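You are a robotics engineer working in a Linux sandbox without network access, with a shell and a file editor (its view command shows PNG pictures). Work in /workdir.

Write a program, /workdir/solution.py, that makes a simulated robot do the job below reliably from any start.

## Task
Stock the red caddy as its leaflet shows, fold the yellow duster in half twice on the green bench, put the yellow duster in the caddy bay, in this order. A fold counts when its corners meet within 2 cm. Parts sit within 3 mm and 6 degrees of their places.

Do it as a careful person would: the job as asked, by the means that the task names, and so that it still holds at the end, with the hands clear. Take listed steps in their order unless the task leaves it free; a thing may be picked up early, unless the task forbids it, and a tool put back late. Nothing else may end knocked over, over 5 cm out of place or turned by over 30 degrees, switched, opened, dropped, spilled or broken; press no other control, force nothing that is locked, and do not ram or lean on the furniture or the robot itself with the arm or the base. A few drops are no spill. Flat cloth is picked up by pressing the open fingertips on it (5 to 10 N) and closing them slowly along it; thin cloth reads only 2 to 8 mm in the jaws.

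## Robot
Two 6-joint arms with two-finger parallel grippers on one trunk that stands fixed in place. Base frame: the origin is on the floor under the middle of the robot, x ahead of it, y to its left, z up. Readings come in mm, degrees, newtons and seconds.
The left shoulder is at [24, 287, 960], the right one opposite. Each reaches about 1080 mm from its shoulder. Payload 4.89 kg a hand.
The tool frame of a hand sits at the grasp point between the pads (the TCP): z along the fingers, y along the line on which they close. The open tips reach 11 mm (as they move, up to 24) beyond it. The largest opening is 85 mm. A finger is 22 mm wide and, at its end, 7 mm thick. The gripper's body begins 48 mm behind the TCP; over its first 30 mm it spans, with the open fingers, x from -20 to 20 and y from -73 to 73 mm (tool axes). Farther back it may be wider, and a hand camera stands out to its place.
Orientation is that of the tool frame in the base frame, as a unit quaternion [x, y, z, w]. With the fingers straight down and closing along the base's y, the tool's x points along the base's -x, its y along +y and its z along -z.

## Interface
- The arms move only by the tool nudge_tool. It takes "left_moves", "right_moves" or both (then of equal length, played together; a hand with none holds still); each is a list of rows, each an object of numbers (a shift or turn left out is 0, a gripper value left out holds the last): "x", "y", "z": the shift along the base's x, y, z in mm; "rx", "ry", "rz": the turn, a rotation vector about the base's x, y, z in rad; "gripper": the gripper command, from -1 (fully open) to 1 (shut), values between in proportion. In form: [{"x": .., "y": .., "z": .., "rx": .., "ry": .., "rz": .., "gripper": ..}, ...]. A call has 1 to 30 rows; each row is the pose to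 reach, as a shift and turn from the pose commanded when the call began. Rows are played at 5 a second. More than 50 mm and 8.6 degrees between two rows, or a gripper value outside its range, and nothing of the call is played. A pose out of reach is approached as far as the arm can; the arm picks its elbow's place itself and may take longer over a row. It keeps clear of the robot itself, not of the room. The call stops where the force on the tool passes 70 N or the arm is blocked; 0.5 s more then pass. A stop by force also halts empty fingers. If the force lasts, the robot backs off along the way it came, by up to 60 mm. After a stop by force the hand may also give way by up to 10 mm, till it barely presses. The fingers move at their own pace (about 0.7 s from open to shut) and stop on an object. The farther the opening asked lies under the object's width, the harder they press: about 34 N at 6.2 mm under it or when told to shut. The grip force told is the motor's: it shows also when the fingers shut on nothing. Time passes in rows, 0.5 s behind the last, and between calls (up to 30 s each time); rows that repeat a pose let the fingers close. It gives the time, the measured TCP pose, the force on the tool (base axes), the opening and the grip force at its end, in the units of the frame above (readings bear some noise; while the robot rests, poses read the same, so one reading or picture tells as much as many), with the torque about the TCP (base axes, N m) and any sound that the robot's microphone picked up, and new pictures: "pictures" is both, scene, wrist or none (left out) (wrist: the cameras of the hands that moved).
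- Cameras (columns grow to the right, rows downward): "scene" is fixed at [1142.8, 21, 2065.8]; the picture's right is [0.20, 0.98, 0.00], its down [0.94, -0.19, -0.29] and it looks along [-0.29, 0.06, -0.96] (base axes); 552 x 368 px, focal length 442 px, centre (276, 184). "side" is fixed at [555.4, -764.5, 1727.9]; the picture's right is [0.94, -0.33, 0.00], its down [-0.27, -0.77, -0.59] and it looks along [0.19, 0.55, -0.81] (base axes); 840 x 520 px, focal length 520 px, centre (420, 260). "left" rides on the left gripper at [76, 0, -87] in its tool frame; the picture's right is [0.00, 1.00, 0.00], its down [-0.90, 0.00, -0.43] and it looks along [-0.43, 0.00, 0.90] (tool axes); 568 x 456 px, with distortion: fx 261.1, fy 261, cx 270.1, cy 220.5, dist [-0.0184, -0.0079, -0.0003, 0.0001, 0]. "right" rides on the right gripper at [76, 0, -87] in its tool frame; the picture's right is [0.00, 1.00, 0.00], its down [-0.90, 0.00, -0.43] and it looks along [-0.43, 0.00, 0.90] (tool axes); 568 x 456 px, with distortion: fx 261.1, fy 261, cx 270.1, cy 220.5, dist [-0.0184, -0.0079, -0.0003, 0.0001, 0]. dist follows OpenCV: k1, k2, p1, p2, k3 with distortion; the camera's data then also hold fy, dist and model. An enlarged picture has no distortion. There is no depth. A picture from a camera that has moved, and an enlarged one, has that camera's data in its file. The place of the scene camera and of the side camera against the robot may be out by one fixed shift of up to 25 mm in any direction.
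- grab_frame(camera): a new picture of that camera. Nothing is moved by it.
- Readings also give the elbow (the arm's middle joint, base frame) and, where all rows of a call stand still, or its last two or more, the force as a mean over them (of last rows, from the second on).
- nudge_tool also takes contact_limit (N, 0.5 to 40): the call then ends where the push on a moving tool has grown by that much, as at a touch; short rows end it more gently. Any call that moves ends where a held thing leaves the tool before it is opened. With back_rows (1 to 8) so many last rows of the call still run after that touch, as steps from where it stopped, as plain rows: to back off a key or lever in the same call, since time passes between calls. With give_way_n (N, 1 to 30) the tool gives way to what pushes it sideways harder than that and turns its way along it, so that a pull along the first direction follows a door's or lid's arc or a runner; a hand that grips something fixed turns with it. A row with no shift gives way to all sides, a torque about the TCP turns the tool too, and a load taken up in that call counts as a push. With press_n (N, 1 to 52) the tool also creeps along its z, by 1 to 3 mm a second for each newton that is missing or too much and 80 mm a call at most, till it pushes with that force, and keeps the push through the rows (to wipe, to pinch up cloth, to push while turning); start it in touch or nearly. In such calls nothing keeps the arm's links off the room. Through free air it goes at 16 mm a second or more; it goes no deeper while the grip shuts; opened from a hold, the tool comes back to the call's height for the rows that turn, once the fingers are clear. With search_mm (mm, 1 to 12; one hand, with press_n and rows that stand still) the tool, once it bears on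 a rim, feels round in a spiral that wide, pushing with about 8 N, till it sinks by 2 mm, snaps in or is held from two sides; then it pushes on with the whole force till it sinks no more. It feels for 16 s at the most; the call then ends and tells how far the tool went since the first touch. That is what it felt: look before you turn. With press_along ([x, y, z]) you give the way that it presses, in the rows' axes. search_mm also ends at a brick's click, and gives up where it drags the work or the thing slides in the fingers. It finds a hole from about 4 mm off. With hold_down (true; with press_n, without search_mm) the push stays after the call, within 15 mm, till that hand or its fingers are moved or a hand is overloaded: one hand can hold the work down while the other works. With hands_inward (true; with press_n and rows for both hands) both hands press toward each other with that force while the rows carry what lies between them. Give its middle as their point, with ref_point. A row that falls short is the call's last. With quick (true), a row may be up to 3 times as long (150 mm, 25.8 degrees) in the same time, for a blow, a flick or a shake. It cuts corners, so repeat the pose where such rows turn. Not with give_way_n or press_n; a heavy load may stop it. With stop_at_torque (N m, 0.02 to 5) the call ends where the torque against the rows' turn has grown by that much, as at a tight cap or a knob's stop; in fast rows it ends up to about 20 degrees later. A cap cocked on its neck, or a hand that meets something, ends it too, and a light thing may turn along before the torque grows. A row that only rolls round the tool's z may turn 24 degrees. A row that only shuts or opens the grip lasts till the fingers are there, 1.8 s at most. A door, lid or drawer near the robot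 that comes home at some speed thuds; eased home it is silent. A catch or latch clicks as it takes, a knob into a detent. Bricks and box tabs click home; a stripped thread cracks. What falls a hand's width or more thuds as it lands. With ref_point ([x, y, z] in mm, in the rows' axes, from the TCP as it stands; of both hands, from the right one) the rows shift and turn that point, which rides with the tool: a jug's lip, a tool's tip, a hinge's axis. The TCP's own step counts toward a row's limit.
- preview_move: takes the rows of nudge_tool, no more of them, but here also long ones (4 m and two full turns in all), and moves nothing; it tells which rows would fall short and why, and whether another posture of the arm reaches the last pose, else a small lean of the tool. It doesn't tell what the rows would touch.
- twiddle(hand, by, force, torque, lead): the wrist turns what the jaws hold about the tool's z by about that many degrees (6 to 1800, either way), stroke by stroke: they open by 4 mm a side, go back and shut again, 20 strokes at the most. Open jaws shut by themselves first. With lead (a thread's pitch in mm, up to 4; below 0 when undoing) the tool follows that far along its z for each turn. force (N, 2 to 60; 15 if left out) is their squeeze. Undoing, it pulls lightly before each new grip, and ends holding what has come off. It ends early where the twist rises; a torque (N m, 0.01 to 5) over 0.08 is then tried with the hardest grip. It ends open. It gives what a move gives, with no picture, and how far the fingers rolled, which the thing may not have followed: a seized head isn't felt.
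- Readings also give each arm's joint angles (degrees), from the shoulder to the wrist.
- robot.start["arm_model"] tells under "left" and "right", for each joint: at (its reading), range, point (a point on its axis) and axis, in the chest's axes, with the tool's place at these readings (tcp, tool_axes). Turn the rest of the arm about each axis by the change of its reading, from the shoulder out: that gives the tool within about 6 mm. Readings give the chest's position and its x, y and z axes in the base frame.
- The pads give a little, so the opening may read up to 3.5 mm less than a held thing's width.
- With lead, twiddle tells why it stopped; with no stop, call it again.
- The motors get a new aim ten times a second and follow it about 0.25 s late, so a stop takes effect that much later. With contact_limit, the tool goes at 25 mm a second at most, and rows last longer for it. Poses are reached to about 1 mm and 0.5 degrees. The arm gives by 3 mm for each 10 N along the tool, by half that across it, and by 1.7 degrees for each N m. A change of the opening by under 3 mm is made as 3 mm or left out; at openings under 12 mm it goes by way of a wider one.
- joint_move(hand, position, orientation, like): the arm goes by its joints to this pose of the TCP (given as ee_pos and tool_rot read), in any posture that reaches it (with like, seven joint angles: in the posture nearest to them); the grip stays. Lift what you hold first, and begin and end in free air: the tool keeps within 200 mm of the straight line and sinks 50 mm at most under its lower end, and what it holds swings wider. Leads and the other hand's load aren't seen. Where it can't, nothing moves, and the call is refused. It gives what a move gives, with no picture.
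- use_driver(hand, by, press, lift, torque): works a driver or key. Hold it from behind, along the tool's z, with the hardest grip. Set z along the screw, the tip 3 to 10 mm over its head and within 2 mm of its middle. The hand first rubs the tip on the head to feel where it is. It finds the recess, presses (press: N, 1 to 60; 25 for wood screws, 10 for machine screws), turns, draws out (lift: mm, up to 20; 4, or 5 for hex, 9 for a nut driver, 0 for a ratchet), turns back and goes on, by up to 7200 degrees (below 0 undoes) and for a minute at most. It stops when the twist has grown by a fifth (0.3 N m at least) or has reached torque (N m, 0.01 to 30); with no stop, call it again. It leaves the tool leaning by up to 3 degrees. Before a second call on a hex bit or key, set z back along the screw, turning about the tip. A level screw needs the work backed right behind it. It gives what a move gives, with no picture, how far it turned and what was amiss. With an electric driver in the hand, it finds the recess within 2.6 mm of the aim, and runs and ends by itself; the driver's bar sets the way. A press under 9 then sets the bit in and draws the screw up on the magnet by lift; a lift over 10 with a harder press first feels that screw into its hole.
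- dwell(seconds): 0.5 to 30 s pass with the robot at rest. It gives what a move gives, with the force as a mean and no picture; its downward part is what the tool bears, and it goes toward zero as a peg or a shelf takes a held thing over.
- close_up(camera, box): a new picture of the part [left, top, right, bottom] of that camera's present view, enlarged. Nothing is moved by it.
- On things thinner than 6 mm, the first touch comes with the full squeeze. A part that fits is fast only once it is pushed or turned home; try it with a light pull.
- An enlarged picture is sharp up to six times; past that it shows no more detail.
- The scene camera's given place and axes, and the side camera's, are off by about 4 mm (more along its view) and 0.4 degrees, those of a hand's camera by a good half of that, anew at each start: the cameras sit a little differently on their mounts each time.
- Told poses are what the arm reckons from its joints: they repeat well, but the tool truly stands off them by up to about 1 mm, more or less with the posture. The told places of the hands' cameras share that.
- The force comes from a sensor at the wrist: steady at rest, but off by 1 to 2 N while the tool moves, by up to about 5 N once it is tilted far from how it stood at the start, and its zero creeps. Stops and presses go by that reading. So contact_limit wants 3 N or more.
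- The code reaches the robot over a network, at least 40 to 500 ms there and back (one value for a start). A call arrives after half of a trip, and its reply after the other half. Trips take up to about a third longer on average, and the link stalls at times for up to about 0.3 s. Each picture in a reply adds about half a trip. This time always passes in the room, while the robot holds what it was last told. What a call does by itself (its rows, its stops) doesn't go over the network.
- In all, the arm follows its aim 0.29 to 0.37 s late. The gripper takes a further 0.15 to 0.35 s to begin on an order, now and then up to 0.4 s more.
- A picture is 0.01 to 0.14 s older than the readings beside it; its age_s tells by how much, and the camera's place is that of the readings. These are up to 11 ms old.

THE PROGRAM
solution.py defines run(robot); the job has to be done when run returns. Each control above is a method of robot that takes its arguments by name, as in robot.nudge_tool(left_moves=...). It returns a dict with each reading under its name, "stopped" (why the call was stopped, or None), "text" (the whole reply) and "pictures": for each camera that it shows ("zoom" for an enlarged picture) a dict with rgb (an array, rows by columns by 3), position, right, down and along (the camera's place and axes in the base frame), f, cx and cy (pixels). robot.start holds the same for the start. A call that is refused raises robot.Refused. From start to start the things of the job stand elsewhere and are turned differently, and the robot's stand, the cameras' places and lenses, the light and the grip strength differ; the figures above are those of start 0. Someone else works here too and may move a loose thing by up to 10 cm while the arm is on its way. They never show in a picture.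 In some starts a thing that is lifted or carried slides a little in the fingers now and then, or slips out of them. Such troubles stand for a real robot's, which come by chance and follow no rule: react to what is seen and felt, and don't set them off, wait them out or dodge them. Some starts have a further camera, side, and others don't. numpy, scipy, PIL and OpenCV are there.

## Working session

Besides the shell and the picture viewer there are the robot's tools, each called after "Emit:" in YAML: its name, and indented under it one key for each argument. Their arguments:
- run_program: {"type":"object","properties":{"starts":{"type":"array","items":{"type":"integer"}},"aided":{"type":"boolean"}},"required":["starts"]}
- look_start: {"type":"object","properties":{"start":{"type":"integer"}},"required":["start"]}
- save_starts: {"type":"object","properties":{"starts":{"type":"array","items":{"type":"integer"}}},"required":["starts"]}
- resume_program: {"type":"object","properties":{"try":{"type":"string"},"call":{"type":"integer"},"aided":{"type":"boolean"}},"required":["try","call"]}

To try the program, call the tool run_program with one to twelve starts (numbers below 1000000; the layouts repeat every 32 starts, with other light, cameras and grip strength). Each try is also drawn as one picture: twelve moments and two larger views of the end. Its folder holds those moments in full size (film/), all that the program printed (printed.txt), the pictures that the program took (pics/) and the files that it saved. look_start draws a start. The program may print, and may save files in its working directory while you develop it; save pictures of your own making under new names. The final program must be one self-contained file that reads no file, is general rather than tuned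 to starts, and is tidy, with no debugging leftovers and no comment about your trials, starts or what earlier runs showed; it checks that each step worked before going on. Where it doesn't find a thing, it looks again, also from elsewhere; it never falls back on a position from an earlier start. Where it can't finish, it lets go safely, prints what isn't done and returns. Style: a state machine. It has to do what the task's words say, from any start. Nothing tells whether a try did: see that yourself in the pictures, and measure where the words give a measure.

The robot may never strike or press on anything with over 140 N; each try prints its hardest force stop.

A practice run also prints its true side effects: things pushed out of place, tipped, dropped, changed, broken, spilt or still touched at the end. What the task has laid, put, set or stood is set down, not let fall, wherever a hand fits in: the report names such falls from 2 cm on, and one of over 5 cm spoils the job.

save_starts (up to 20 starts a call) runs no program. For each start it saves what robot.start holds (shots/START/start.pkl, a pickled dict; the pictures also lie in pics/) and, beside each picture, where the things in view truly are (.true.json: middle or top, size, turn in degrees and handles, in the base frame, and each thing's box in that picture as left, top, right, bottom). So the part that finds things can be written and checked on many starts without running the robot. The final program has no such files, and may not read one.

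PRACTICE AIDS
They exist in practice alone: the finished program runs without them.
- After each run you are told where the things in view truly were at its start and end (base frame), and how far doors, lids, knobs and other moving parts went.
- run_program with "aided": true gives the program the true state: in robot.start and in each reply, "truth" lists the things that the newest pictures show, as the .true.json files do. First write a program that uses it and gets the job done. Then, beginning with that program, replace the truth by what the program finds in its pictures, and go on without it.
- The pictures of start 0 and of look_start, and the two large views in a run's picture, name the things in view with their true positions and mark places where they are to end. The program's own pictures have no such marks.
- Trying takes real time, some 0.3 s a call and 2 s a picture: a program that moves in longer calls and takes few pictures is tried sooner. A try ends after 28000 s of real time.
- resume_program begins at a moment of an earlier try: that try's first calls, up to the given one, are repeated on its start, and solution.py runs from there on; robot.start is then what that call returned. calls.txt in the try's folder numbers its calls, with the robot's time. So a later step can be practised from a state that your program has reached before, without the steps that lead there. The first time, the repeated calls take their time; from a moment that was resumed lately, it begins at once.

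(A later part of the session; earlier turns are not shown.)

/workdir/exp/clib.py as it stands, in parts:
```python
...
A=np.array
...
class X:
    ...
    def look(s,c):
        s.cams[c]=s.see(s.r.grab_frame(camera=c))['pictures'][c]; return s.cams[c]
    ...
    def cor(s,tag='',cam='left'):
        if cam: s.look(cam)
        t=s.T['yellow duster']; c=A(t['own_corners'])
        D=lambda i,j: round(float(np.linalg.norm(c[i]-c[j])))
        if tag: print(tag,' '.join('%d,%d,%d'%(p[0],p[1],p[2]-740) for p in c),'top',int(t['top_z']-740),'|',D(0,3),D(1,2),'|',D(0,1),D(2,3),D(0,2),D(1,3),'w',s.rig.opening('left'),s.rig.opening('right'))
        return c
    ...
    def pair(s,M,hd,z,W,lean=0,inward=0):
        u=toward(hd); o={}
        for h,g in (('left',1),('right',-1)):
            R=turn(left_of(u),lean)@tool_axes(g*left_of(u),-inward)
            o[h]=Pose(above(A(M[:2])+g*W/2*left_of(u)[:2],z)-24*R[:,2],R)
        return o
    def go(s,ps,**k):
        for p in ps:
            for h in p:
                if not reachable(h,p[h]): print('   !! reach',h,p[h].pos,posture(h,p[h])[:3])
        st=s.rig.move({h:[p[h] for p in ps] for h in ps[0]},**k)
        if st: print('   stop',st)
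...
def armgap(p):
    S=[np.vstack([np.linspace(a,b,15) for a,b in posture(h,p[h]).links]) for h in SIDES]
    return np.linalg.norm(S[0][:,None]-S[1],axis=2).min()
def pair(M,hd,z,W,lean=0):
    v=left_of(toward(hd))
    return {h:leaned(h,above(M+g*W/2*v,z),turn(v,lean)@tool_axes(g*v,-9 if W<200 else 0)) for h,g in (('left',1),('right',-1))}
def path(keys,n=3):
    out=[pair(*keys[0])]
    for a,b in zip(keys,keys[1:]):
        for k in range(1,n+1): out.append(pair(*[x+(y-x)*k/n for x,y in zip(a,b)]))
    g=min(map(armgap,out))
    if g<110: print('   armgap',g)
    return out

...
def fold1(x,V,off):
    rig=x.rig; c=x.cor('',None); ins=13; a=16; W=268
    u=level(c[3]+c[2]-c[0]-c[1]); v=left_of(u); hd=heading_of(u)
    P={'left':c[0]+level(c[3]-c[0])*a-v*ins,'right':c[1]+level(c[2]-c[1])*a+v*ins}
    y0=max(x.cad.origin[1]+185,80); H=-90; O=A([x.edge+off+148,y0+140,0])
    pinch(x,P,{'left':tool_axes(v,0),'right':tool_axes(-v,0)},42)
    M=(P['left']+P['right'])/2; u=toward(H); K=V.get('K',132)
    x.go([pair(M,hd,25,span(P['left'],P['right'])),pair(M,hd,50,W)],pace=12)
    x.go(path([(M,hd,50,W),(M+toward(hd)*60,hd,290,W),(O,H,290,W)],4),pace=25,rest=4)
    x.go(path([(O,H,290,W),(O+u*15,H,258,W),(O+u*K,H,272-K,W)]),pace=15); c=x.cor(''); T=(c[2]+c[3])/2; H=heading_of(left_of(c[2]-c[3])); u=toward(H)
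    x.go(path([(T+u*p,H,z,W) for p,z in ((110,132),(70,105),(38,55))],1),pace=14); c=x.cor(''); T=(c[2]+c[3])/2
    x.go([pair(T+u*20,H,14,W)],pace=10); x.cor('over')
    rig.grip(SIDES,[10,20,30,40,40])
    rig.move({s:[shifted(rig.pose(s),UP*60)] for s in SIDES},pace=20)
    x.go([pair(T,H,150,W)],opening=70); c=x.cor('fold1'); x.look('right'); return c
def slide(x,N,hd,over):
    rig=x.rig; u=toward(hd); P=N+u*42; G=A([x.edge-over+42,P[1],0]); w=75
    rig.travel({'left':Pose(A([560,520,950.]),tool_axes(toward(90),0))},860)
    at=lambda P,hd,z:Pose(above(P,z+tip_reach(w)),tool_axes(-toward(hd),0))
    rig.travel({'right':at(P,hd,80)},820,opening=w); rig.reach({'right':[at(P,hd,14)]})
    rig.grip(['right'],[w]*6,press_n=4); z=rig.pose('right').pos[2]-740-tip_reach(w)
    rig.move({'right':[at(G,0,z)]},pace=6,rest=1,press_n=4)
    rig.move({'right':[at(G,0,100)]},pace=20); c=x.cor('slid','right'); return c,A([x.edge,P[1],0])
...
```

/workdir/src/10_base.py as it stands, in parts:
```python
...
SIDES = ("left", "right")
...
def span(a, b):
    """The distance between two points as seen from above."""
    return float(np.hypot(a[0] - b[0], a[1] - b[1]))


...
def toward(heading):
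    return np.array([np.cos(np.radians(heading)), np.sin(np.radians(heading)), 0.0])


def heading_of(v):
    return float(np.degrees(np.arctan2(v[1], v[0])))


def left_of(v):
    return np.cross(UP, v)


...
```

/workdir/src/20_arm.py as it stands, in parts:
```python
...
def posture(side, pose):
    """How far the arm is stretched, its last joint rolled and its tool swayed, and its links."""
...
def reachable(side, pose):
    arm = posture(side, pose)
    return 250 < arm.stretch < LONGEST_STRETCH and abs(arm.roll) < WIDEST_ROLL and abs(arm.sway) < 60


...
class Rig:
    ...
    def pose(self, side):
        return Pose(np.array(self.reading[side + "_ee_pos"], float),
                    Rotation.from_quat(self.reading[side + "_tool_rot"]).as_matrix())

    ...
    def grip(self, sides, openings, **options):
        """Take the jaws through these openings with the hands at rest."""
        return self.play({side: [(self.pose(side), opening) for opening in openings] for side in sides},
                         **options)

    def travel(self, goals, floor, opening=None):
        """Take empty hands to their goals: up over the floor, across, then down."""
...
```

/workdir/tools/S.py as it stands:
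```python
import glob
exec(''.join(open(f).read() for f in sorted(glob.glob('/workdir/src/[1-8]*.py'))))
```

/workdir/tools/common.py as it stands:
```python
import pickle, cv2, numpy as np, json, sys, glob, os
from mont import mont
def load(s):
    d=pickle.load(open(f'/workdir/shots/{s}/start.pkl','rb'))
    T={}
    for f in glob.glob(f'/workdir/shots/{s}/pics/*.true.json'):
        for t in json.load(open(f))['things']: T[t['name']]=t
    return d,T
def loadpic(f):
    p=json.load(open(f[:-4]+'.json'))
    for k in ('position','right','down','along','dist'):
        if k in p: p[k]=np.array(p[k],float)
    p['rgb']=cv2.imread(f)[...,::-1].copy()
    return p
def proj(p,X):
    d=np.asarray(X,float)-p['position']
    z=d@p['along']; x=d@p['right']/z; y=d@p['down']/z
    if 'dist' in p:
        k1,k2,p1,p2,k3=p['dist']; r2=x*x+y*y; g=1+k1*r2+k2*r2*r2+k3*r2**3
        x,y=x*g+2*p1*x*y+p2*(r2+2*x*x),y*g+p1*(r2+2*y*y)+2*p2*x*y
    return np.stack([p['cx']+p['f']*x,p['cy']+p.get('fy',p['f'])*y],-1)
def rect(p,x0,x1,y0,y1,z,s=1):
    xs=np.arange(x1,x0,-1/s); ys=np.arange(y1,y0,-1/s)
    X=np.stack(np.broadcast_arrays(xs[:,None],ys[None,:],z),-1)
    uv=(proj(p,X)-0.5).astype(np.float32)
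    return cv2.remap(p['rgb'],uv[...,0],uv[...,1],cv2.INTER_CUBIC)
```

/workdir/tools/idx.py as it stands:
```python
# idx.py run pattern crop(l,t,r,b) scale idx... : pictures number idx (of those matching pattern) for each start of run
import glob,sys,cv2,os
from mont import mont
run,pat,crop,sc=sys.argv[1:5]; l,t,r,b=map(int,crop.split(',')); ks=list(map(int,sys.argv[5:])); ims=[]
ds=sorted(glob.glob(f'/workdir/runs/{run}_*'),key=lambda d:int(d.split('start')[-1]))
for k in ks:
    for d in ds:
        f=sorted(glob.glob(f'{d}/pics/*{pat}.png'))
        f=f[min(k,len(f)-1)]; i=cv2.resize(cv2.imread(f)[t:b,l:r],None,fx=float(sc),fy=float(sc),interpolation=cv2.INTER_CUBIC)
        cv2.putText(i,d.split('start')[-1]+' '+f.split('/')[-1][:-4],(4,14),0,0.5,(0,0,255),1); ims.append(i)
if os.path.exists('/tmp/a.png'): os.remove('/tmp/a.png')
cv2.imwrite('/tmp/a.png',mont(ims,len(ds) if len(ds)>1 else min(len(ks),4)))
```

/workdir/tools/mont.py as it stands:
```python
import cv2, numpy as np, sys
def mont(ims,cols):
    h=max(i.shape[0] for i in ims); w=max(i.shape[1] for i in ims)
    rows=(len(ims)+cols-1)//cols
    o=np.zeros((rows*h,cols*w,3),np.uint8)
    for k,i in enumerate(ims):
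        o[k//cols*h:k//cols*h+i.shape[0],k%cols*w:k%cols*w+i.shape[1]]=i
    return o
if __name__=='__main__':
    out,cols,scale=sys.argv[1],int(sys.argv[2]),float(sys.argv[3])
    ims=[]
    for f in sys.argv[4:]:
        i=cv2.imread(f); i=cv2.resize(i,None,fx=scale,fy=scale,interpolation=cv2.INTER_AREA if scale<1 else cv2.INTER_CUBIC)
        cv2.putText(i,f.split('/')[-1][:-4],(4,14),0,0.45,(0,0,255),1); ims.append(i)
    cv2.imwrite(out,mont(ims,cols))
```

View /tmp/a.png

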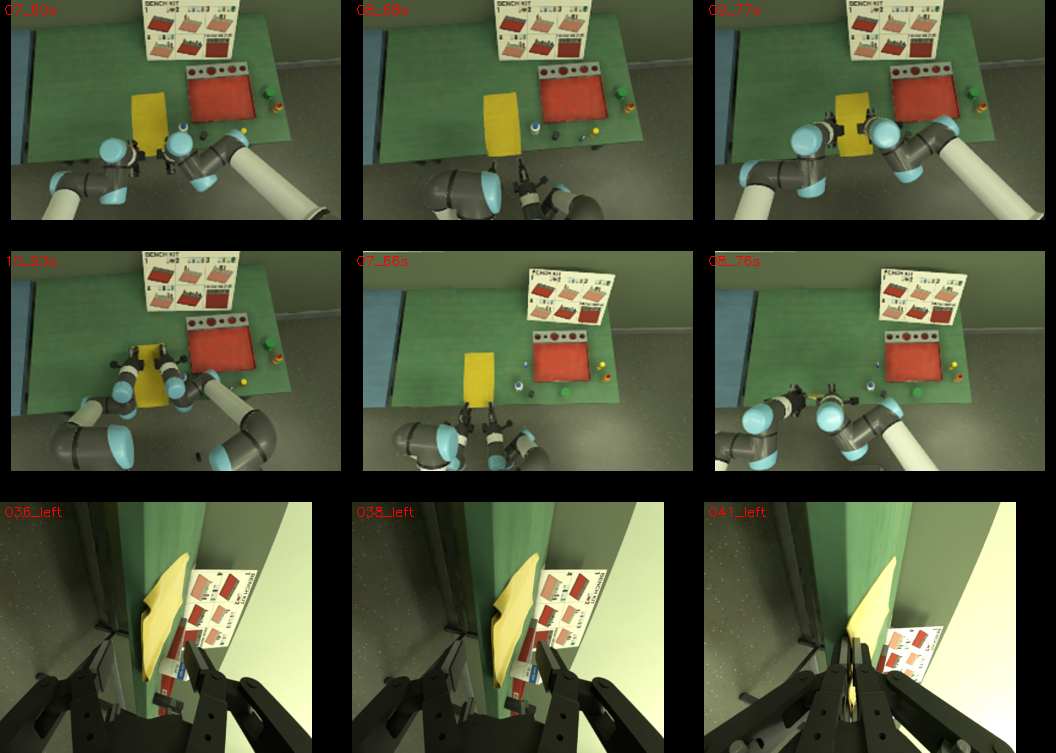

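```bash
cd /workdir/tools; cat > t1.py <<'E'
from common import *
from S import *
exec(open('../exp/clib.py').read())
d,T=load(0)
print([j['range'] for j in d['arm_model']['left']['joints']] if isinstance(d['arm_model']['left'],dict) and 'joints' in d['arm_model']['left'] else str(d['arm_model']['left'])[:900])
def show(tag,p):
    print(tag,'gap',round(armgap(p)),[(h[0],int(a.stretch),int(a.roll),int(a.sway),'low',min((e for l in a.links for e in l),key=lambda e:e[2]).astype(int).tolist()) for h in p for a in [posture(h,p[h])]])
for L in (-80,-70,-60,-50):
    for xx in (546,602): show(f'L{L} x{xx}',pair(A([xx,145,0]),0,3,113,L))
show('hit',pair(A([894,140,0]),0,17,113,-55))
for L in (-20,-30,-40,-50):
  for bx,by in ((873,-290),(823,-290),(873,-90),(823,-90)):
    show(f'bay {L} {bx} {by}',pair(A([bx-55,by+55,0]),0,20,113,L))
E
python3 t1.py
```

```text
{'at': [15.32, 6.37, 0.0, 92.27, 98.64, 89.99, 15.35], 'range': [[-170.0, 170.0], [-95.0, 112.0], [0.0, 0.0], [2.0, 164.0], [-66.0, 273.0], [-170.0, 170.0], [-175.0, 175.0]], 'point': [[60.0, 420.0, 0.0], [23.5, 286.9, 0.0], [23.5, 286.9, 0.0], [103.6, 400.8, 422.4], [477.4, 298.4, 363.5], [443.9, 175.9, 363.5], [540.3, 149.5, 263.5]], 'axis': [[0.0, 0.0, -1.0], [0.2642, 0.9645, 0.0], [0.0, 0.0, 0.0], [0.2642, 0.9645, 0.0], [-0.2642, -0.9645, 0.0], [0.9645, -0.2642, 0.0], [0.0, 0.0002, 1.0]], 'slides': [False, False, False, False, False, False, False], 'tcp': [540.3, 149.5, 121.4], 'tool_axes': [[-1.0, -0.0006, 0.0], [-0.0006, 1.0, -0.0002], [0.0, -0.0002, -1.0]]}
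L-80 x546 gap 167 [('l', 359, 88, 1, 'low', [266, 246, 665]), ('r', 549, -80, -39, 'low', [269, 25, 666])]
L-80 x602 gap 167 [('l', 395, 88, 0, 'low', [322, 246, 665]), ('r', 575, -81, -34, 'low', [324, 28, 666])]
L-70 x546 gap 167 [('l', 320, 86, 0, 'low', [257, 250, 715]), ('r', 514, -71, -35, 'low', [264, 8, 719])]
L-70 x602 gap 167 [('l', 359, 87, -1, 'low', [313, 249, 715]), ('r', 542, -73, -31, 'low', [319, 12, 718])]
L-60 x546 gap 167 [('l', 290, 85, -1, 'low', [257, 252, 765]), ('r', 488, -65, -30, 'low', [268, -5, 772])]
L-60 x602 gap 167 [('l', 333, 86, -2, 'low', [313, 251, 765]), ('r', 519, -67, -27, 'low', [323, 0, 770])]
L-50 x546 gap 167 [('l', 274, 84, -2, 'low', [266, 254, 815]), ('r', 475, -60, -24, 'low', [282, -14, 822])]
L-50 x602 gap 167 [('l', 321, 85, -3, 'low', [321, 252, 815]), ('r', 508, -63, -21, 'low', [335, -8, 820])]
hit gap 167 [('l', 589, 87, -5, 'low', [607, 243, 804]), ('r', 714, -74, -12, 'low', [613, 9, 805])]
bay -20 873 -290 gap 167 [('l', 766, 61, 2, 'low', [760, -151, 918]), ('r', 566, -93, 10, 'low', [760, -318, 918])]
bay -20 823 -290 gap 167 [('l', 728, 59, 2, 'low', [710, -151, 918]), ('r', 515, -94, 10, 'low', [710, -318, 918])]
bay -20 873 -90 gap 167 [('l', 652, 73, -2, 'low', [760, 48, 918]), ('r', 621, -78, 4, 'low', [760, -118, 918])]
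bay -20 823 -90 gap 167 [('l', 608, 72, -2, 'low', [710, 48, 918]), ('r', 575, -77, 4, 'low', [710, -118, 918])]
bay -30 873 -290 gap 167 [('l', 741, 62, 7, 'low', [733, -151, 906]), ('r', 531, -93, 11, 'low', [733, -318, 906])]
bay -30 823 -290 gap 167 [('l', 704, 60, 8, 'low', [683, -151, 906]), ('r', 480, -94, 11, 'low', [683, -318, 906])]
bay -30 873 -90 gap 167 [('l', 623, 73, 0, 'low', [733, 48, 906]), ('r', 590, -78, 2, 'low', [733, -118, 906])]
bay -30 823 -90 gap 167 [('l', 579, 72, 1, 'low', [683, 48, 906]), ('r', 544, -77, 1, 'low', [683, -118, 906])]
bay -40 873 -290 gap 167 [('l', 724, 64, 12, 'low', [568, -82, 882]), ('r', 506, -93, 11, 'low', [552, -325, 882])]
bay -40 823 -290 gap 167 [('l', 688, 62, 14, 'low', [520, -79, 883]), ('r', 456, -93, 12, 'low', [502, -324, 882])]
bay -40 873 -90 gap 167 [('l', 603, 74, 4, 'low', [560, 95, 879]), ('r', 569, -79, 0, 'low', [557, -156, 879])]
bay -40 823 -90 gap 167 [('l', 560, 73, 5, 'low', [510, 97, 879]), ('r', 524, -78, 0, 'low', [507, -158, 879])]
bay -50 873 -290 gap 167 [('l', 717, 67, 17, 'low', [548, -88, 835]), ('r', 493, -93, 12, 'low', [535, -326, 833])]
bay -50 823 -290 gap 167 [('l', 681, 65, 19, 'low', [499, -85, 836]), ('r', 444, -93, 13, 'low', [485, -325, 834])]
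bay -50 873 -90 gap 167 [('l', 593, 76, 7, 'low', [542, 91, 832]), ('r', 558, -80, -2, 'low', [539, -153, 832])]
bay -50 823 -90 gap 167 [('l', 551, 75, 8, 'low', [492, 94, 833]), ('r', 514, -79, -3, 'low', [490, -155, 832])]
```

```bash
cd /workdir; python3 - <<'E'
s=open('exp/clib.py').read()
s=s[:s.index('def slide(')]
s=s.replace("H=-90; O=A([x.edge+off+148,y0+140,0])","H=-84; O=A([x.edge+off+148,y0+150,0])").replace("((110,132),(70,105),(38,55))","((125,120),(88,98),(V['e']+18,52))").replace("pair(T+u*20,H,14,W)","pair(T+u*V['e'],H,V['h'],W)").replace("x.cor('over')\n    rig.grip(SIDES,[10,20,30,40,40])","pass\n    rig.grip(SIDES,[10,20,30,40,40])")
s=s.replace("if not reachable(h,p[h]): print('   !! reach',h,p[h].pos,posture(h,p[h])[:3])","a=posture(h,p[h])\n                if a.stretch>811 or abs(a.roll)>173: print('   !!',h,p[h].pos,int(a.stretch),int(a.roll))")
s+='''
def slide(x,N,hd,wid,V):
    rig=x.rig; u=toward(hd); d=V['over']+12; P=N+u*d; G=A([x.edge-V['over']+d,P[1],0]); W=wid-2*V.get('sin',25); L=-30
    rig.travel(pair(P,hd,70,W,L),810,opening=0); x.go([pair(P,hd,14,W,L)])
    rig.grip(SIDES,[0]*6,press_n=V.get('n',4),press_along=[0,0,-1]); z=np.mean([(rig.pose(s).pos+24*rig.pose(s).rot[:,2])[2] for s in SIDES])-740
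    x.go([pair(G,0,z,W,L)],pace=6,rest=1,press_n=V.get('n',4),press_along=[0,0,-1])
    x.go([pair(G,0,40,W,L)],pace=20); c=x.cor('slid','right'); return c,A([x.edge,P[1],0])
def faces(x,E,W,V):
    rig=x.rig; L=-60
    x.go(path([(E-[20,0,0],0,50,W,-35),(E-[55,0,0],0,45,W,L),(E-[55,0,0],0,3,W,L)],1),opening=56)
    x.go([pair(E-[6,0,0],0,3,W,L)],pace=20,rest=1)
    rig.grip(SIDES,[45,35,25,15,5,0,0,0]); x.cor('faces'); return L
def letgo(x,M,z,W,L):
    x.rig.grip(SIDES,[12,12,12])
    x.go([pair(M-[35,0,0],0,z+6,W,L)],pace=8); x.go([pair(M-[35,0,0],0,150,W,-10)],opening=70)
'''
open('exp/clib.py','w').write(s)
E
cat > exp/c7.py <<'E'
VAR={ (701,452):dict(over=28,K=152,e=38,h=14), (687,395):dict(over=28,K=152,e=34,h=14,n=3), (671,399):dict(over=28,K=146,e=36,h=10,sin=18), (699,284):dict(over=28,K=158,e=36,h=18)}
def run(robot):
    x=X(robot); rig=x.rig; c=x.cor('',None)
    V=VAR[min(VAR,key=lambda k:span(k,c[0]))]; print(V); over=V['over']; dep=over-6
    c=fold1(x,V,10)
    hd=heading_of(c[0]+c[3]-c[1]-c[2]); wid=146; N=(c[1]+c[2])/2-left_of(toward(hd))*wid/2; W=wid-32
    c,E=slide(x,N,hd,wid,V)
    L=faces(x,E,W,V); u=toward(0); O=E+u*14; hang=296-dep
    held=(c[1]+c[2])/2-(E-u*6)
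    x.go(path([(E-u*6,0,3,W,L),(E-u*6,0,60,W,-45),(E+u*60,0,hang+20,W,-20),(O-u*20,0,hang+20,W,-20)]),pace=20,rest=4); x.cor('hang')
    x.go(path([(O-u*20,0,hang+20,W,-20),(O-u*15,0,hang-10,W,-20),(O+u*35,0,hang-15,W,-20),(O+u*150,0,hang-140,W,-10)]),pace=15); c=x.cor('laid')
    T=(c[0]+c[3])/2-[0,held[1],0]
    x.go(path([(T+u*p,0,z,W,l) for p,z,l in ((122,128,-10),(80,102,-25),(45,55,-35))],1),pace=14); c=x.cor(''); T=(c[0]+c[3])/2-[0,held[1],0]
    x.go([pair(T+u*(dep+3),0,17,W,-45)],pace=10); letgo(x,T+u*dep,17,W,-45); c=x.cor('fold2'); x.look('right')
    N=c.mean(axis=0)-[0,wid/2,0]
    c,E=slide(x,N,0,wid,V); L=faces(x,E,W,V); hang=146-dep; B=x.cad.origin+[0,45,0]
    x.go(path([(E-u*6,0,3,W,L),(E-u*6,0,60,W,-45),(E+u*30,0,hang+130,W,-30),(B+u*10,0,hang+130,W,-30),(B+u*62,0,hang+30,W,-25)]),pace=20,rest=3); x.cor('hang')
    x.go(path([(B+u*62,0,hang+30,W,-25),(B+u*55,0,hang-5,W,-25),(B-u*20,0,55,W,-35),(B-u*48,0,24,W,-40)]),pace=12)
    x.rig.grip(SIDES,[12,12,12])
    x.go([pair(B-u*70,0,40,W,-40)],pace=8); x.go([pair(B-u*70,0,170,W,-20)],opening=70); x.cor('stowed'); x.look('right')
E
./mk exp/clib.py exp/c7.py
```

```text
(no output)
```

Emit:
run_program:
  starts: [3,6,7,21]
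  aided: true

```text
start 3: the program ran to its end; ended at 129 s after 59 calls; force stops 0; side effects: none; picture: runs/021_start3/film.png
truly, at the start (base frame, mm): oil dropper middle [745.0, -437.0, 791.0], turned 178.0 degrees; thread locker middle [623.0, -201.0, 775.0], turned 165.0 degrees; grease pot middle [823.0, -419.0, 767.0], turned 32.0 degrees; sealant stick middle [644.0, -258.0, 777.0], turned -150.0 degrees; leak tester middle [686.0, 4.0, 787.0], turned -146.0 degrees; graphite puffer middle [644.0, -83.0, 778.0], turned 92.0 degrees; yellow duster middle [808.0, 284.0, 742.0], its own corners [[701.0, 452.0, 741.0], [632.0, 202.0, 741.0], [908.0, 101.0, 741.0], [990.0, 386.0, 741.0]], 94% lying open; green bench top [946.0, 110.0, 740.0], turned -90.0 degrees; caddy bay top [824.0, -190.0, 744.0], turned -90.0 degrees; red caddy middle [856.0, -190.0, 753.0], turned -90.0 degrees
truly, at the end (base frame, mm): oil dropper middle [745.0, -437.0, 791.0], turned 178.0 degrees; thread locker middle [623.0, -201.0, 775.0], turned 165.0 degrees; grease pot middle [823.0, -419.0, 767.0], turned 32.0 degrees; sealant stick middle [644.0, -258.0, 777.0], turned -150.0 degrees; leak tester middle [686.0, 4.0, 787.0], turned -146.0 degrees; graphite puffer middle [644.0, -83.0, 778.0], turned 92.0 degrees; yellow duster middle [782.0, -127.0, 750.0], its own corners [[757.0, -58.0, 745.0], [733.0, -55.0, 768.0], [727.0, -57.0, 775.0], [726.0, -73.0, 745.0]], 25% lying open; green bench top [946.0, 110.0, 740.0], turned -90.0 degrees; caddy bay top [824.0, -190.0, 744.0], turned -90.0 degrees; red caddy middle [856.0, -190.0, 753.0], turned -90.0 degrees; caddy leaflet middle [1140.0, -68.0, 873.0], turned -94.0 degrees
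{'over': 28, 'K': 152, 'e': 38, 'h': 14}
fold1 908,222,3 622,184,3 616,199,2 910,234,1 top 25 | 12 16 | 289 296 293 292 w 69.9 69.9
slid 869,216,3 580,195,2 576,201,0 871,228,1 top 21 | 12 7 | 290 296 293 293 w 0.0 0.0
faces 869,216,3 580,197,10 578,201,10 871,228,1 top 20 | 12 4 | 290 294 291 293 w 6.8 5.1
hang 610,216,20 598,197,314 596,201,316 609,224,21 top 316 | 8 5 | 295 296 297 294 w 2.9 2.5
laid 618,225,1 767,197,153 766,201,156 580,217,-9 top 156 | 40 5 | 215 249 216 248 w 2.9 2.5
fold2 595,216,-6 586,216,11 581,220,9 571,198,-28 top 23 | 37 7 | 19 44 21 45 w 70.5 70.5
slid 593,215,-12 582,217,9 577,220,8 568,198,-31 top 19 | 36 6 | 24 46 26 46 w 0.0 0.0
faces 596,217,1 580,218,16 576,220,17 596,197,-13 top 17 | 24 5 | 22 43 26 39 w 6.8 8.4
hang 888,-67,151 882,-66,173 880,-64,176 887,-88,139 top 176 | 24 4 | 23 45 26 41 w 5.1 5.1
stowed 757,-58,5 733,-55,28 727,-57,35 726,-73,5 top 35 | 34 9 | 33 34 42 30 w 69.9 70.5

start 6: the program ran to its end; ended at 147 s after 59 calls; force stops 0; side effects: none; picture: runs/021_start6/film.png
truly, at the start (base frame, mm): oil dropper middle [774.0, -410.0, 791.0], turned 138.0 degrees; thread locker middle [624.0, -311.0, 775.0], turned -6.0 degrees; grease pot middle [644.0, -390.0, 767.0], turned -153.0 degrees; sealant stick middle [649.0, -188.0, 777.0], turned -80.0 degrees; leak tester middle [663.0, -128.0, 787.0], turned -118.0 degrees; graphite puffer middle [645.0, -11.0, 778.0], turned 109.0 degrees; yellow duster middle [830.0, 257.0, 742.0], its own corners [[687.0, 395.0, 741.0], [678.0, 136.0, 741.0], [970.0, 103.0, 741.0], [983.0, 398.0, 741.0]], 94% lying open; green bench top [946.0, 110.0, 740.0], turned -90.0 degrees; caddy bay top [823.0, -190.0, 744.0], turned -90.0 degrees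; red caddy middle [856.0, -190.0, 753.0], turned -90.0 degrees
truly, at the end (base frame, mm): oil dropper middle [774.0, -410.0, 791.0], turned 138.0 degrees; thread locker middle [624.0, -311.0, 775.0], turned -6.0 degrees; grease pot middle [644.0, -390.0, 767.0], turned -153.0 degrees; sealant stick middle [649.0, -188.0, 777.0], turned -80.0 degrees; leak tester middle [663.0, -128.0, 787.0], turned -118.0 degrees; graphite puffer middle [645.0, -11.0, 778.0], turned 109.0 degrees; yellow duster middle [817.0, -142.0, 748.0], its own corners [[746.0, -74.0, 745.0], [753.0, -67.0, 749.0], [747.0, -68.0, 748.0], [739.0, -79.0, 746.0]], 27% lying open; green bench top [946.0, 110.0, 740.0], turned -90.0 degrees; caddy bay top [823.0, -190.0, 744.0], turned -90.0 degrees; red caddy middle [856.0, -190.0, 753.0], turned -90.0 degrees; caddy leaflet middle [1157.0, -222.0, 873.0], turned -86.0 degrees
{'over': 28, 'K': 152, 'e': 34, 'h': 14, 'n': 3}
fold1 909,228,4 620,188,6 615,201,2 908,240,1 top 17 | 12 14 | 292 296 295 293 w 70.4 70.4
slid 876,211,3 583,198,3 582,206,2 878,214,1 top 10 | 4 8 | 293 296 294 295 w 0.0 0.0
faces 876,211,3 582,202,8 583,206,7 878,214,1 top 10 | 4 4 | 294 295 293 296 w 5.9 6.5
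hang 605,211,18 597,201,313 596,205,312 603,215,15 top 313 | 5 4 | 295 297 294 298 w 2.3 2.3
laid 614,215,3 767,202,150 766,206,150 601,208,2 top 150 | 15 4 | 213 222 212 222 w 2.3 2.3
fold2 614,215,1 612,214,7 608,217,6 601,208,2 top 16 | 15 5 | 6 12 8 13 w 69.7 70.4
slid 587,214,1 586,218,5 580,217,5 574,207,1 top 17 | 15 6 | 6 12 9 17 w 0.0 0.0
faces 587,214,5 583,218,11 580,217,12 575,207,12 top 17 | 16 3 | 8 11 10 14 w 7.2 6.5
hang 882,-71,163 882,-67,169 880,-68,172 877,-77,175 top 175 | 14 4 | 7 10 10 13 w 4.0 3.6
stowed 746,-74,5 753,-67,9 747,-68,8 739,-79,6 top 23 | 9 6 | 11 14 7 19 w 70.0 70.7

start 7: the program crashed; ended at 47 s after 19 calls; force stops 0; side effects: caddy leak is still touched; picture: runs/021_start7/film.png
truly, at the start (base frame, mm): oil dropper middle [682.0, -394.0, 791.0], turned 53.0 degrees; thread locker middle [803.0, -400.0, 775.0], turned -12.0 degrees; grease pot middle [644.0, -156.0, 767.0], turned -156.0 degrees; sealant stick middle [668.0, -246.0, 777.0], turned -62.0 degrees; leak tester middle [710.0, 5.0, 787.0], turned -36.0 degrees; graphite puffer middle [632.0, -39.0, 778.0], turned 117.0 degrees; yellow duster middle [828.0, 277.0, 742.0], its own corners [[671.0, 399.0, 741.0], [690.0, 140.0, 741.0], [984.0, 139.0, 741.0], [964.0, 434.0, 741.0]], 94% lying open; green bench top [946.0, 110.0, 740.0], turned -90.0 degrees; caddy bay top [823.0, -190.0, 744.0], turned -90.0 degrees
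truly, at the end (base frame, mm): oil dropper middle [682.0, -394.0, 791.0], turned 53.0 degrees; thread locker middle [803.0, -400.0, 775.0], turned -12.0 degrees; grease pot middle [644.0, -156.0, 767.0], turned -156.0 degrees; sealant stick middle [668.0, -246.0, 777.0], turned -62.0 degrees; leak tester middle [710.0, 4.0, 787.0], turned -36.0 degrees; graphite puffer middle [632.0, -39.0, 778.0], turned 117.0 degrees; yellow duster middle [771.0, 341.0, 743.0], its own corners [[693.0, 473.0, 741.0], [631.0, 276.0, 742.0], [893.0, 188.0, 741.0], [882.0, 485.0, 741.0]], 69% lying open; green bench top [946.0, 110.0, 740.0], turned -90.0 degrees; caddy bay top [823.0, -190.0, 744.0], turned -90.0 degrees; red caddy middle [856.0, -190.0, 753.0], turned -90.0 degrees
{'over': 28, 'K': 146, 'e': 36, 'h': 10, 'sin': 18}
   !! right [1003.4  198.1  877.3] 878 -64
   !! right [966.6 196.5 855.3] 846 -63
   !! right [932.8 195.  809.3] 818 -63
fold1 693,473,1 631,276,2 893,188,1 882,485,1 top 28 | 189 276 | 207 297 348 327 w 70.4 70.8
Traceback (most recent call last):
  File "solution.py", line 619, in run
    c,E=slide(x,N,hd,wid,V)
        ~~~~~^^^^^^^^^^^^^^
  File "solution.py", line 601, in slide
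    rig.travel(pair(P,hd,70,W,L),810,opening=0); x.go([pair(P,hd,14,W,L)])
    ~~~~~~~~~~^^^^^^^^^^^^^^^^^^^^^^^^^^^^^^^^^
  File "solution.py", line 388, in travel
    self.reach(paths, opening=opening)
    ~~~~~~~~~~^^^^^^^^^^^^^^^^^^^^^^^^
  File "solution.py", line 354, in reach
    raise Setback(stop)
<run_path>.Setback: stopped in row 15 (right hand): the arm was blocked (forearm on something outside); the commanded pose is now the measured one

start 21: the program ran to its end; ended at 137 s after 59 calls; force stops 0; side effects: none; picture: runs/021_start21/film.png
truly, at the start (base frame, mm): oil dropper middle [721.0, -518.0, 791.0], turned -170.0 degrees; thread locker middle [801.0, -98.0, 775.0], turned 139.0 degrees; grease pot middle [649.0, -299.0, 767.0], turned -77.0 degrees; sealant stick middle [788.0, -497.0, 777.0], turned -49.0 degrees; leak tester middle [683.0, -60.0, 787.0], turned 50.0 degrees; graphite puffer middle [644.0, -124.0, 778.0], turned 97.0 degrees; yellow duster middle [839.0, 143.0, 742.0], its own corners [[699.0, 284.0, 741.0], [685.0, 26.0, 741.0], [976.0, -13.0, 741.0], [994.0, 282.0, 741.0]], 93% lying open; green bench top [946.0, 10.0, 740.0], turned -90.0 degrees; caddy bay top [824.0, -290.0, 744.0], turned -90.0 degrees; red caddy middle [856.0, -290.0, 753.0], turned -90.0 degrees
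truly, at the end (base frame, mm): oil dropper middle [721.0, -518.0, 791.0], turned -170.0 degrees; thread locker middle [801.0, -98.0, 775.0], turned 139.0 degrees; grease pot middle [644.0, -298.0, 767.0], turned -78.0 degrees; sealant stick middle [788.0, -497.0, 777.0], turned -49.0 degrees; leak tester middle [683.0, -60.0, 787.0], turned 50.0 degrees; graphite puffer middle [644.0, -124.0, 778.0], turned 97.0 degrees; yellow duster middle [834.0, -259.0, 753.0], its own corners [[800.0, -284.0, 745.0], [819.0, -181.0, 745.0], [795.0, -170.0, 746.0], [776.0, -176.0, 752.0]], 25% lying open; green bench top [946.0, 10.0, 740.0], turned -90.0 degrees; caddy bay top [824.0, -290.0, 744.0], turned -90.0 degrees; red caddy middle [856.0, -290.0, 753.0], turned -90.0 degrees; caddy leaflet middle [1154.0, -329.0, 873.0], turned -96.0 degrees
{'over': 28, 'K': 158, 'e': 36, 'h': 18}
fold1 910,225,3 621,190,7 615,202,2 909,237,1 top 16 | 12 14 | 291 296 296 292 w 70.3 70.7
slid 879,189,3 587,202,4 584,211,2 880,202,1 top 15 | 13 10 | 292 296 296 293 w 0.0 0.0
faces 879,189,3 586,205,7 584,211,6 880,202,1 top 15 | 13 6 | 293 296 296 294 w 5.9 5.2
hang 612,196,15 600,205,307 599,210,310 607,198,12 top 315 | 6 6 | 292 298 296 295 w 2.2 2.2
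laid 616,206,4 769,206,145 767,210,148 602,201,1 top 152 | 15 5 | 208 221 209 221 w 2.2 2.2
fold2 616,207,2 617,203,8 606,205,5 602,201,1 top 13 | 15 12 | 7 7 11 17 w 70.3 70.3
slid 616,211,2 617,208,7 607,211,5 601,208,1 top 12 | 15 11 | 6 8 9 17 w 0.0 0.0
faces 612,211,2 614,208,7 604,211,6 597,208,1 top 15 | 15 10 | 6 9 9 18 w 1.5 6.3
hang 820,-301,77 906,-173,130 911,-167,139 893,-169,153 top 178 | 169 12 | 163 23 173 27 w 1.1 4.1
stowed 800,-284,5 819,-181,5 795,-170,6 776,-176,12 top 41 | 111 26 | 105 21 114 44 w 70.7 69.9
```

```bash
cd /workdir/tools; python3 idx.py 021 right 100,90,420,400 1.0 1 3 5
```

```text
(no output)
```

View /tmp/a.png

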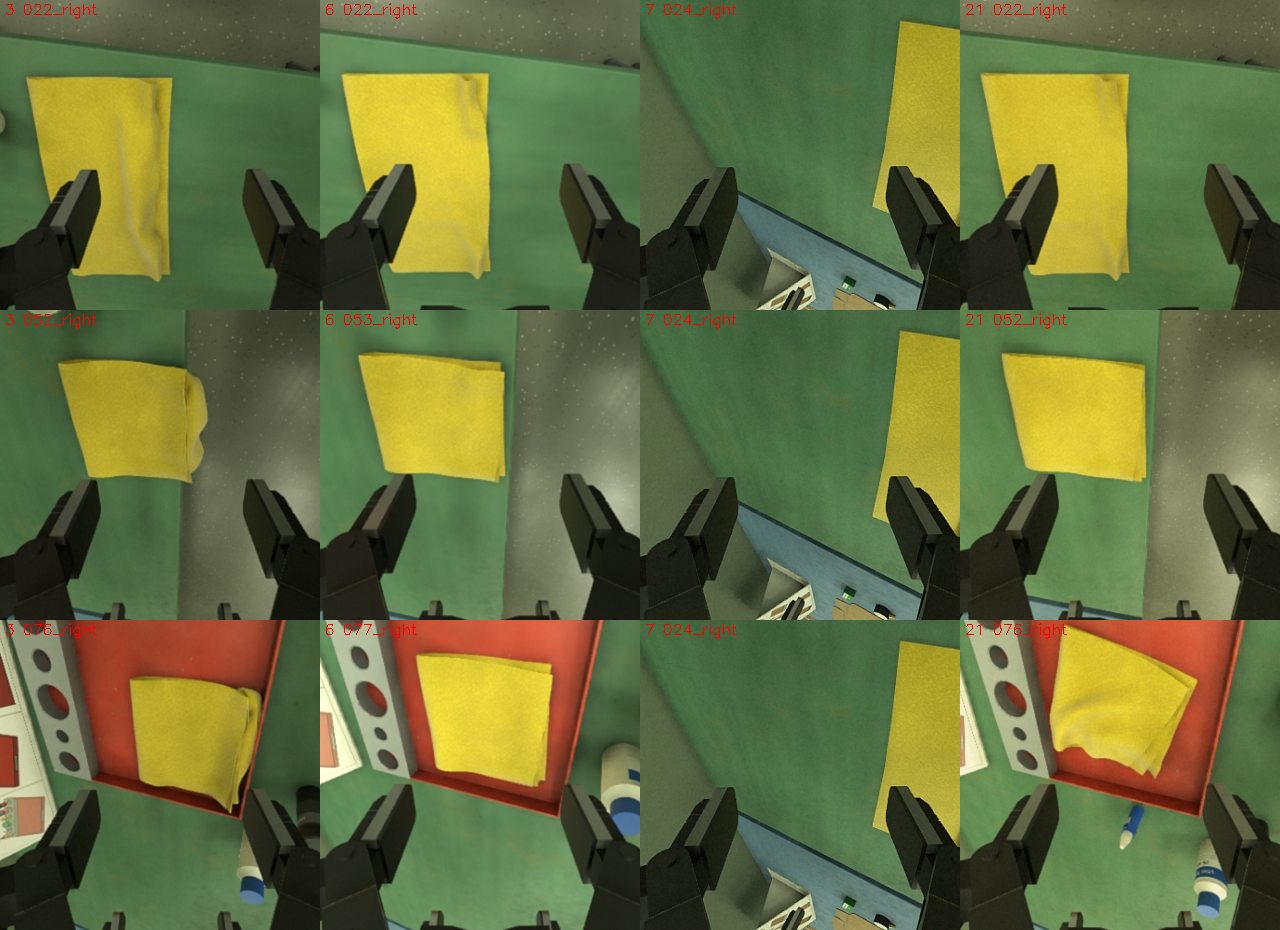

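```bash
cd /workdir; sed -n 20,30p runs/021_start6/calls.txt | tr '\n' ';'; grep -c . runs/021_start7/calls.txt; sed -n 1,12p runs/021_start7/calls.txt | tr '\n' ';'; cat > exp/c8.py <<'E'
MODE='A'
def run(robot):
    x=X(robot); rig=x.rig; c=x.cor('',None); V=dict(over=28,n=4); dep=22; wid=146; W=wid-32; u=toward(0); hang=296-dep
    E=A([x.edge,(c[1][1]+c[2][1])/2-wid/2,0]); L=faces(x,E,W,V); c=x.cor(''); held=(c[1]+c[2])/2-(E-u*6)
    aim=lambda c:(c[0]+c[3])/2-[0,held[1],0]
    if MODE=='A':
        x.go(path([(E-u*6,0,3,W,L),(E-u*25,0,60,W,-45),(E-u*75,0,110,W,-25),(E-u*20,0,150,W,-10)]),pace=15); T=aim(x.cor('drawn'))
        x.go(path([(T-u*p,0,z,W,l) for p,z,l in ((150,145,-5),(95,115,0),(50,62,5))],1),pace=14); T=aim(x.cor('near'))
        x.go([pair(T-u*14,0,20,W,12)],pace=10); x.cor('over'); rig.grip(SIDES,[12,20,30,30])
        x.go([pair(T+u*5,0,24,W,10)],pace=8); x.go([pair(T,0,150,W,-10)],opening=70); c=x.cor('fold2'); x.look('right')
        N=c.mean(axis=0)-[140,wid/2,0]
    else:
        O=E+u*50
        if MODE=='B':
            x.go(path([(E-u*6,0,3,W,L),(E-u*6,0,60,W,-45),(E+u*40,0,hang+20,W,-20),(E-u*20,0,hang+20,W,-20)]),pace=20,rest=4)
            x.go(path([(E-u*20,0,hang+20,W,-20),(E+u*20,0,hang+3,W,-20),(E+u*100,0,hang-25,W,-20),(O+u*150,0,hang-140,W,-15)]),pace=15)
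        else:
            x.go(path([(E-u*6,0,3,W,L),(E-u*25,0,60,W,-45),(E-u*60,0,hang-40,W,-20),(E-u*110,0,hang-50,W,-10),(E-u*70,0,hang-130,W,-20)]),pace=20,rest=3); x.cor('hang')
            x.go(path([(E-u*70,0,hang-130,W,-20),(E+u*170,0,hang-140,W,-15)]),pace=15)
        T=aim(x.cor('laid'))
        x.go(path([(T+u*p,0,z,W,l) for p,z,l in ((122,128,-10),(80,102,-25),(45,55,-35))],1),pace=14); T=aim(x.cor(''))
        x.go([pair(T+u*(dep+3),0,17,W,-45)],pace=10); letgo(x,T+u*dep,17,W,-45); c=x.cor('fold2'); x.look('right')
        N=c.mean(axis=0)-[0,wid/2,0]
    c,E=slide(x,N,0,wid,V); L=faces(x,E,W,V); hang=146-dep; B=x.cad.origin+[0,45,0]
    x.go(path([(E-u*6,0,3,W,L),(E-u*6,0,60,W,-45),(E+u*30,0,hang+130,W,-30),(B+u*10,0,hang+130,W,-30),(B+u*80,0,hang+20,W,-25)]),pace=20,rest=3); x.cor('hang')
    x.go(path([(B+u*80,0,hang+20,W,-25),(B+u*40,0,hang-15,W,-25),(B-u*25,0,55,W,-35),(B-u*55,0,24,W,-40)]),pace=12)
    x.rig.grip(SIDES,[12,12,12])
    x.go([pair(B-u*75,0,42,W,-40)],pace=8); x.go([pair(B-u*75,0,170,W,-20)],opening=70); x.cor('stowed'); x.look('right')
E
./mk exp/clib.py exp/c8.py; ls runs/021_start6/pics | grep png | tr '\n' ' '
```

```text
20 53.5 s nudge_tool;21 56.5 s nudge_tool;22 57.8 s nudge_tool;23 58.0 s grab_frame;24 60.4 s nudge_tool;25 62.0 s nudge_tool;26 75.6 s nudge_tool;27 75.8 s grab_frame;28 82.8 s nudge_tool;29 84.1 s nudge_tool;30 84.4 s grab_frame;19
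1 0.1 s grab_frame;2 4.4 s nudge_tool;3 5.8 s nudge_tool;4 8.1 s nudge_tool;5 11.5 s nudge_tool;6 13.3 s nudge_tool;7 19.9 s nudge_tool;8 24.6 s nudge_tool;9 24.7 s grab_frame;10 30.2 s nudge_tool;11 32.5 s nudge_tool;12 32.6 s grab_frame;000_left.png 000_right.png 000_scene.png 000_side.png 001_scene.png 012_left.png 015_left.png 021_left.png 022_right.png 030_right.png 036_left.png 040_left.png 043_left.png 045_left.png 052_left.png 053_right.png 060_right.png 066_left.png 070_left.png 076_left.png 077_right.png 
```

Emit:
resume_program:
  try: "021_start6"
  call: 23
  aided: true

```text
start 6: the program ran to its end; ended at 131 s after 36 calls; force stops 0; side effects: none; picture: runs/022_start6/film.png
truly, at the start (base frame, mm): oil dropper middle [774.0, -410.0, 791.0], turned 138.0 degrees; thread locker middle [624.0, -311.0, 775.0], turned -6.0 degrees; grease pot middle [644.0, -390.0, 767.0], turned -153.0 degrees; sealant stick middle [649.0, -188.0, 777.0], turned -80.0 degrees; leak tester middle [663.0, -128.0, 787.0], turned -118.0 degrees; graphite puffer middle [645.0, -11.0, 778.0], turned 109.0 degrees; yellow duster middle [830.0, 257.0, 742.0], its own corners [[687.0, 395.0, 741.0], [678.0, 136.0, 741.0], [970.0, 103.0, 741.0], [983.0, 398.0, 741.0]], 94% lying open; green bench top [946.0, 110.0, 740.0], turned -90.0 degrees; caddy bay top [823.0, -190.0, 744.0], turned -90.0 degrees; red caddy middle [856.0, -190.0, 753.0], turned -90.0 degrees
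truly, at the end (base frame, mm): oil dropper middle [774.0, -410.0, 791.0], turned 138.0 degrees; thread locker middle [624.0, -311.0, 775.0], turned -6.0 degrees; grease pot middle [644.0, -390.0, 767.0], turned -153.0 degrees; sealant stick middle [649.0, -188.0, 777.0], turned -80.0 degrees; leak tester middle [663.0, -128.0, 787.0], turned -118.0 degrees; graphite puffer middle [645.0, -11.0, 778.0], turned 109.0 degrees; yellow duster middle [780.0, -148.0, 752.0], its own corners [[857.0, -86.0, 746.0], [854.0, -84.0, 753.0], [843.0, -73.0, 752.0], [854.0, -85.0, 745.0]], 25% lying open; green bench top [946.0, 110.0, 740.0], turned -90.0 degrees; caddy bay top [823.0, -190.0, 744.0], turned -90.0 degrees; red caddy middle [856.0, -190.0, 753.0], turned -90.0 degrees; caddy leaflet middle [1157.0, -222.0, 873.0], turned -86.0 degrees
faces 876,211,3 582,202,8 583,206,7 878,214,1 top 10 | 4 4 | 294 295 293 296 w 6.5 5.9
drawn 769,208,3 588,198,160 587,202,160 772,210,1 top 160 | 4 4 | 240 244 240 243 w 2.3 2.3
near 771,208,3 721,204,70 721,208,70 773,210,1 top 70 | 3 4 | 84 86 84 87 w 2.3 2.3
over 776,209,7 759,204,27 759,208,28 778,209,1 top 28 | 6 4 | 27 33 27 33 w 2.3 2.3
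fold2 777,209,3 779,205,6 775,210,8 778,209,1 top 14 | 2 7 | 5 8 5 6 w 70.4 70.4
slid 719,208,3 721,204,7 716,209,9 721,208,1 top 14 | 3 7 | 6 9 7 7 w 0.0 0.0
faces 719,207,3 719,203,7 713,209,9 721,206,1 top 20 | 3 9 | 6 12 9 7 w 10.4 12.4
hang 896,-88,17 916,-89,21 918,-75,33 894,-83,16 top 170 | 5 19 | 20 30 30 23 w 10.1 12.4
stowed 857,-86,6 854,-84,13 843,-73,12 854,-85,5 top 40 | 3 16 | 8 18 20 8 w 70.0 70.0
```

```bash
cd /workdir; sed -i "s/^MODE='A'/MODE='B'/" exp/c8.py; ./mk exp/clib.py exp/c8.py
```

```text
(no output)
```

Emit:
resume_program:
  try: "021_start6"
  call: 23
  aided: true

```text
start 6: the program ran to its end; ended at 143 s after 36 calls; force stops 0; side effects: none; picture: runs/023_start6/film.png
truly, at the start (base frame, mm): oil dropper middle [774.0, -410.0, 791.0], turned 138.0 degrees; thread locker middle [624.0, -311.0, 775.0], turned -6.0 degrees; grease pot middle [644.0, -390.0, 767.0], turned -153.0 degrees; sealant stick middle [649.0, -188.0, 777.0], turned -80.0 degrees; leak tester middle [663.0, -128.0, 787.0], turned -118.0 degrees; graphite puffer middle [645.0, -11.0, 778.0], turned 109.0 degrees; yellow duster middle [830.0, 257.0, 742.0], its own corners [[687.0, 395.0, 741.0], [678.0, 136.0, 741.0], [970.0, 103.0, 741.0], [983.0, 398.0, 741.0]], 94% lying open; green bench top [946.0, 110.0, 740.0], turned -90.0 degrees; caddy bay top [823.0, -190.0, 744.0], turned -90.0 degrees; red caddy middle [856.0, -190.0, 753.0], turned -90.0 degrees
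truly, at the end (base frame, mm): oil dropper middle [774.0, -410.0, 791.0], turned 138.0 degrees; thread locker middle [624.0, -311.0, 775.0], turned -6.0 degrees; grease pot middle [644.0, -390.0, 767.0], turned -153.0 degrees; sealant stick middle [649.0, -188.0, 777.0], turned -80.0 degrees; leak tester middle [663.0, -128.0, 787.0], turned -118.0 degrees; graphite puffer middle [645.0, -11.0, 778.0], turned 109.0 degrees; yellow duster middle [808.0, -142.0, 748.0], its own corners [[740.0, -69.0, 745.0], [743.0, -72.0, 751.0], [740.0, -71.0, 749.0], [728.0, -78.0, 749.0]], 26% lying open; green bench top [946.0, 110.0, 740.0], turned -90.0 degrees; caddy bay top [823.0, -190.0, 744.0], turned -90.0 degrees; red caddy middle [856.0, -190.0, 753.0], turned -90.0 degrees; caddy leaflet middle [1157.0, -222.0, 873.0], turned -86.0 degrees
faces 876,211,3 582,202,8 583,206,6 878,214,1 top 9 | 4 5 | 294 295 293 296 w 6.8 5.9
laid 651,219,4 802,200,148 802,203,148 635,212,2 top 148 | 18 3 | 210 222 209 222 w 2.3 2.3
fold2 648,218,1 649,214,7 646,218,5 633,211,1 top 20 | 17 5 | 7 15 4 17 w 70.7 70.4
slid 583,217,-5 583,215,6 579,217,5 569,210,-11 top 20 | 17 5 | 11 20 11 23 w 0.0 0.0
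faces 582,217,8 582,214,13 579,214,13 574,208,16 top 20 | 14 3 | 6 8 7 10 w 6.5 7.2
hang 898,-70,159 900,-74,161 897,-73,164 894,-79,168 top 170 | 13 4 | 5 8 6 10 w 4.3 4.0
stowed 740,-69,5 743,-72,11 740,-71,9 728,-78,9 top 25 | 16 4 | 7 14 4 16 w 70.4 70.0
```

```bash
cd /workdir; sed -i "s/^MODE='B'/MODE='C'/" exp/c8.py; ./mk exp/clib.py exp/c8.py
```

```text
(no output)
```

Emit:
resume_program:
  try: "021_start6"
  call: 23
  aided: true

```text
start 6: the program ran to its end; ended at 144 s after 38 calls; force stops 0; side effects: none; picture: runs/024_start6/film.png
truly, at the start (base frame, mm): oil dropper middle [774.0, -410.0, 791.0], turned 138.0 degrees; thread locker middle [624.0, -311.0, 775.0], turned -6.0 degrees; grease pot middle [644.0, -390.0, 767.0], turned -153.0 degrees; sealant stick middle [649.0, -188.0, 777.0], turned -80.0 degrees; leak tester middle [663.0, -128.0, 787.0], turned -118.0 degrees; graphite puffer middle [645.0, -11.0, 778.0], turned 109.0 degrees; yellow duster middle [830.0, 257.0, 742.0], its own corners [[687.0, 395.0, 741.0], [678.0, 136.0, 741.0], [970.0, 103.0, 741.0], [983.0, 398.0, 741.0]], 94% lying open; green bench top [946.0, 110.0, 740.0], turned -90.0 degrees; caddy bay top [823.0, -190.0, 744.0], turned -90.0 degrees; red caddy middle [856.0, -190.0, 753.0], turned -90.0 degrees
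truly, at the end (base frame, mm): oil dropper middle [774.0, -410.0, 791.0], turned 138.0 degrees; thread locker middle [624.0, -311.0, 775.0], turned -6.0 degrees; grease pot middle [644.0, -390.0, 767.0], turned -153.0 degrees; sealant stick middle [649.0, -188.0, 777.0], turned -80.0 degrees; leak tester middle [663.0, -128.0, 787.0], turned -118.0 degrees; graphite puffer middle [645.0, -11.0, 778.0], turned 109.0 degrees; yellow duster middle [810.0, -140.0, 753.0], its own corners [[771.0, -72.0, 745.0], [749.0, -74.0, 775.0], [747.0, -71.0, 774.0], [769.0, -71.0, 745.0]], 23% lying open; green bench top [946.0, 110.0, 740.0], turned -90.0 degrees; caddy bay top [823.0, -190.0, 744.0], turned -90.0 degrees; red caddy middle [856.0, -190.0, 753.0], turned -90.0 degrees; caddy leaflet middle [1157.0, -222.0, 873.0], turned -86.0 degrees
faces 874,210,3 582,202,9 583,206,7 876,213,1 top 11 | 4 5 | 292 293 291 294 w 4.9 2.9
hang 541,209,-131 534,202,161 533,206,161 539,213,-134 top 162 | 5 4 | 292 295 292 295 w 2.3 2.3
laid 580,223,-6 773,201,150 772,206,150 578,223,-2 top 151 | 4 5 | 249 247 248 248 w 2.3 2.3
fold2 581,221,-26 581,218,7 581,223,5 574,220,-21 top 18 | 9 5 | 33 27 31 29 w 70.4 70.0
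slid 582,222,-26 582,220,6 581,224,5 574,221,-20 top 18 | 10 4 | 32 26 31 27 w 0.0 0.0
faces 595,223,-18 579,219,17 578,222,17 594,222,-13 top 18 | 5 3 | 39 34 39 34 w 7.9 7.9
hang 901,-71,122 901,-73,161 900,-70,161 902,-71,126 top 162 | 4 3 | 39 35 39 35 w 4.9 4.3
stowed 771,-72,5 749,-74,35 747,-71,34 769,-71,5 top 38 | 2 4 | 37 36 38 36 w 70.4 70.4
```

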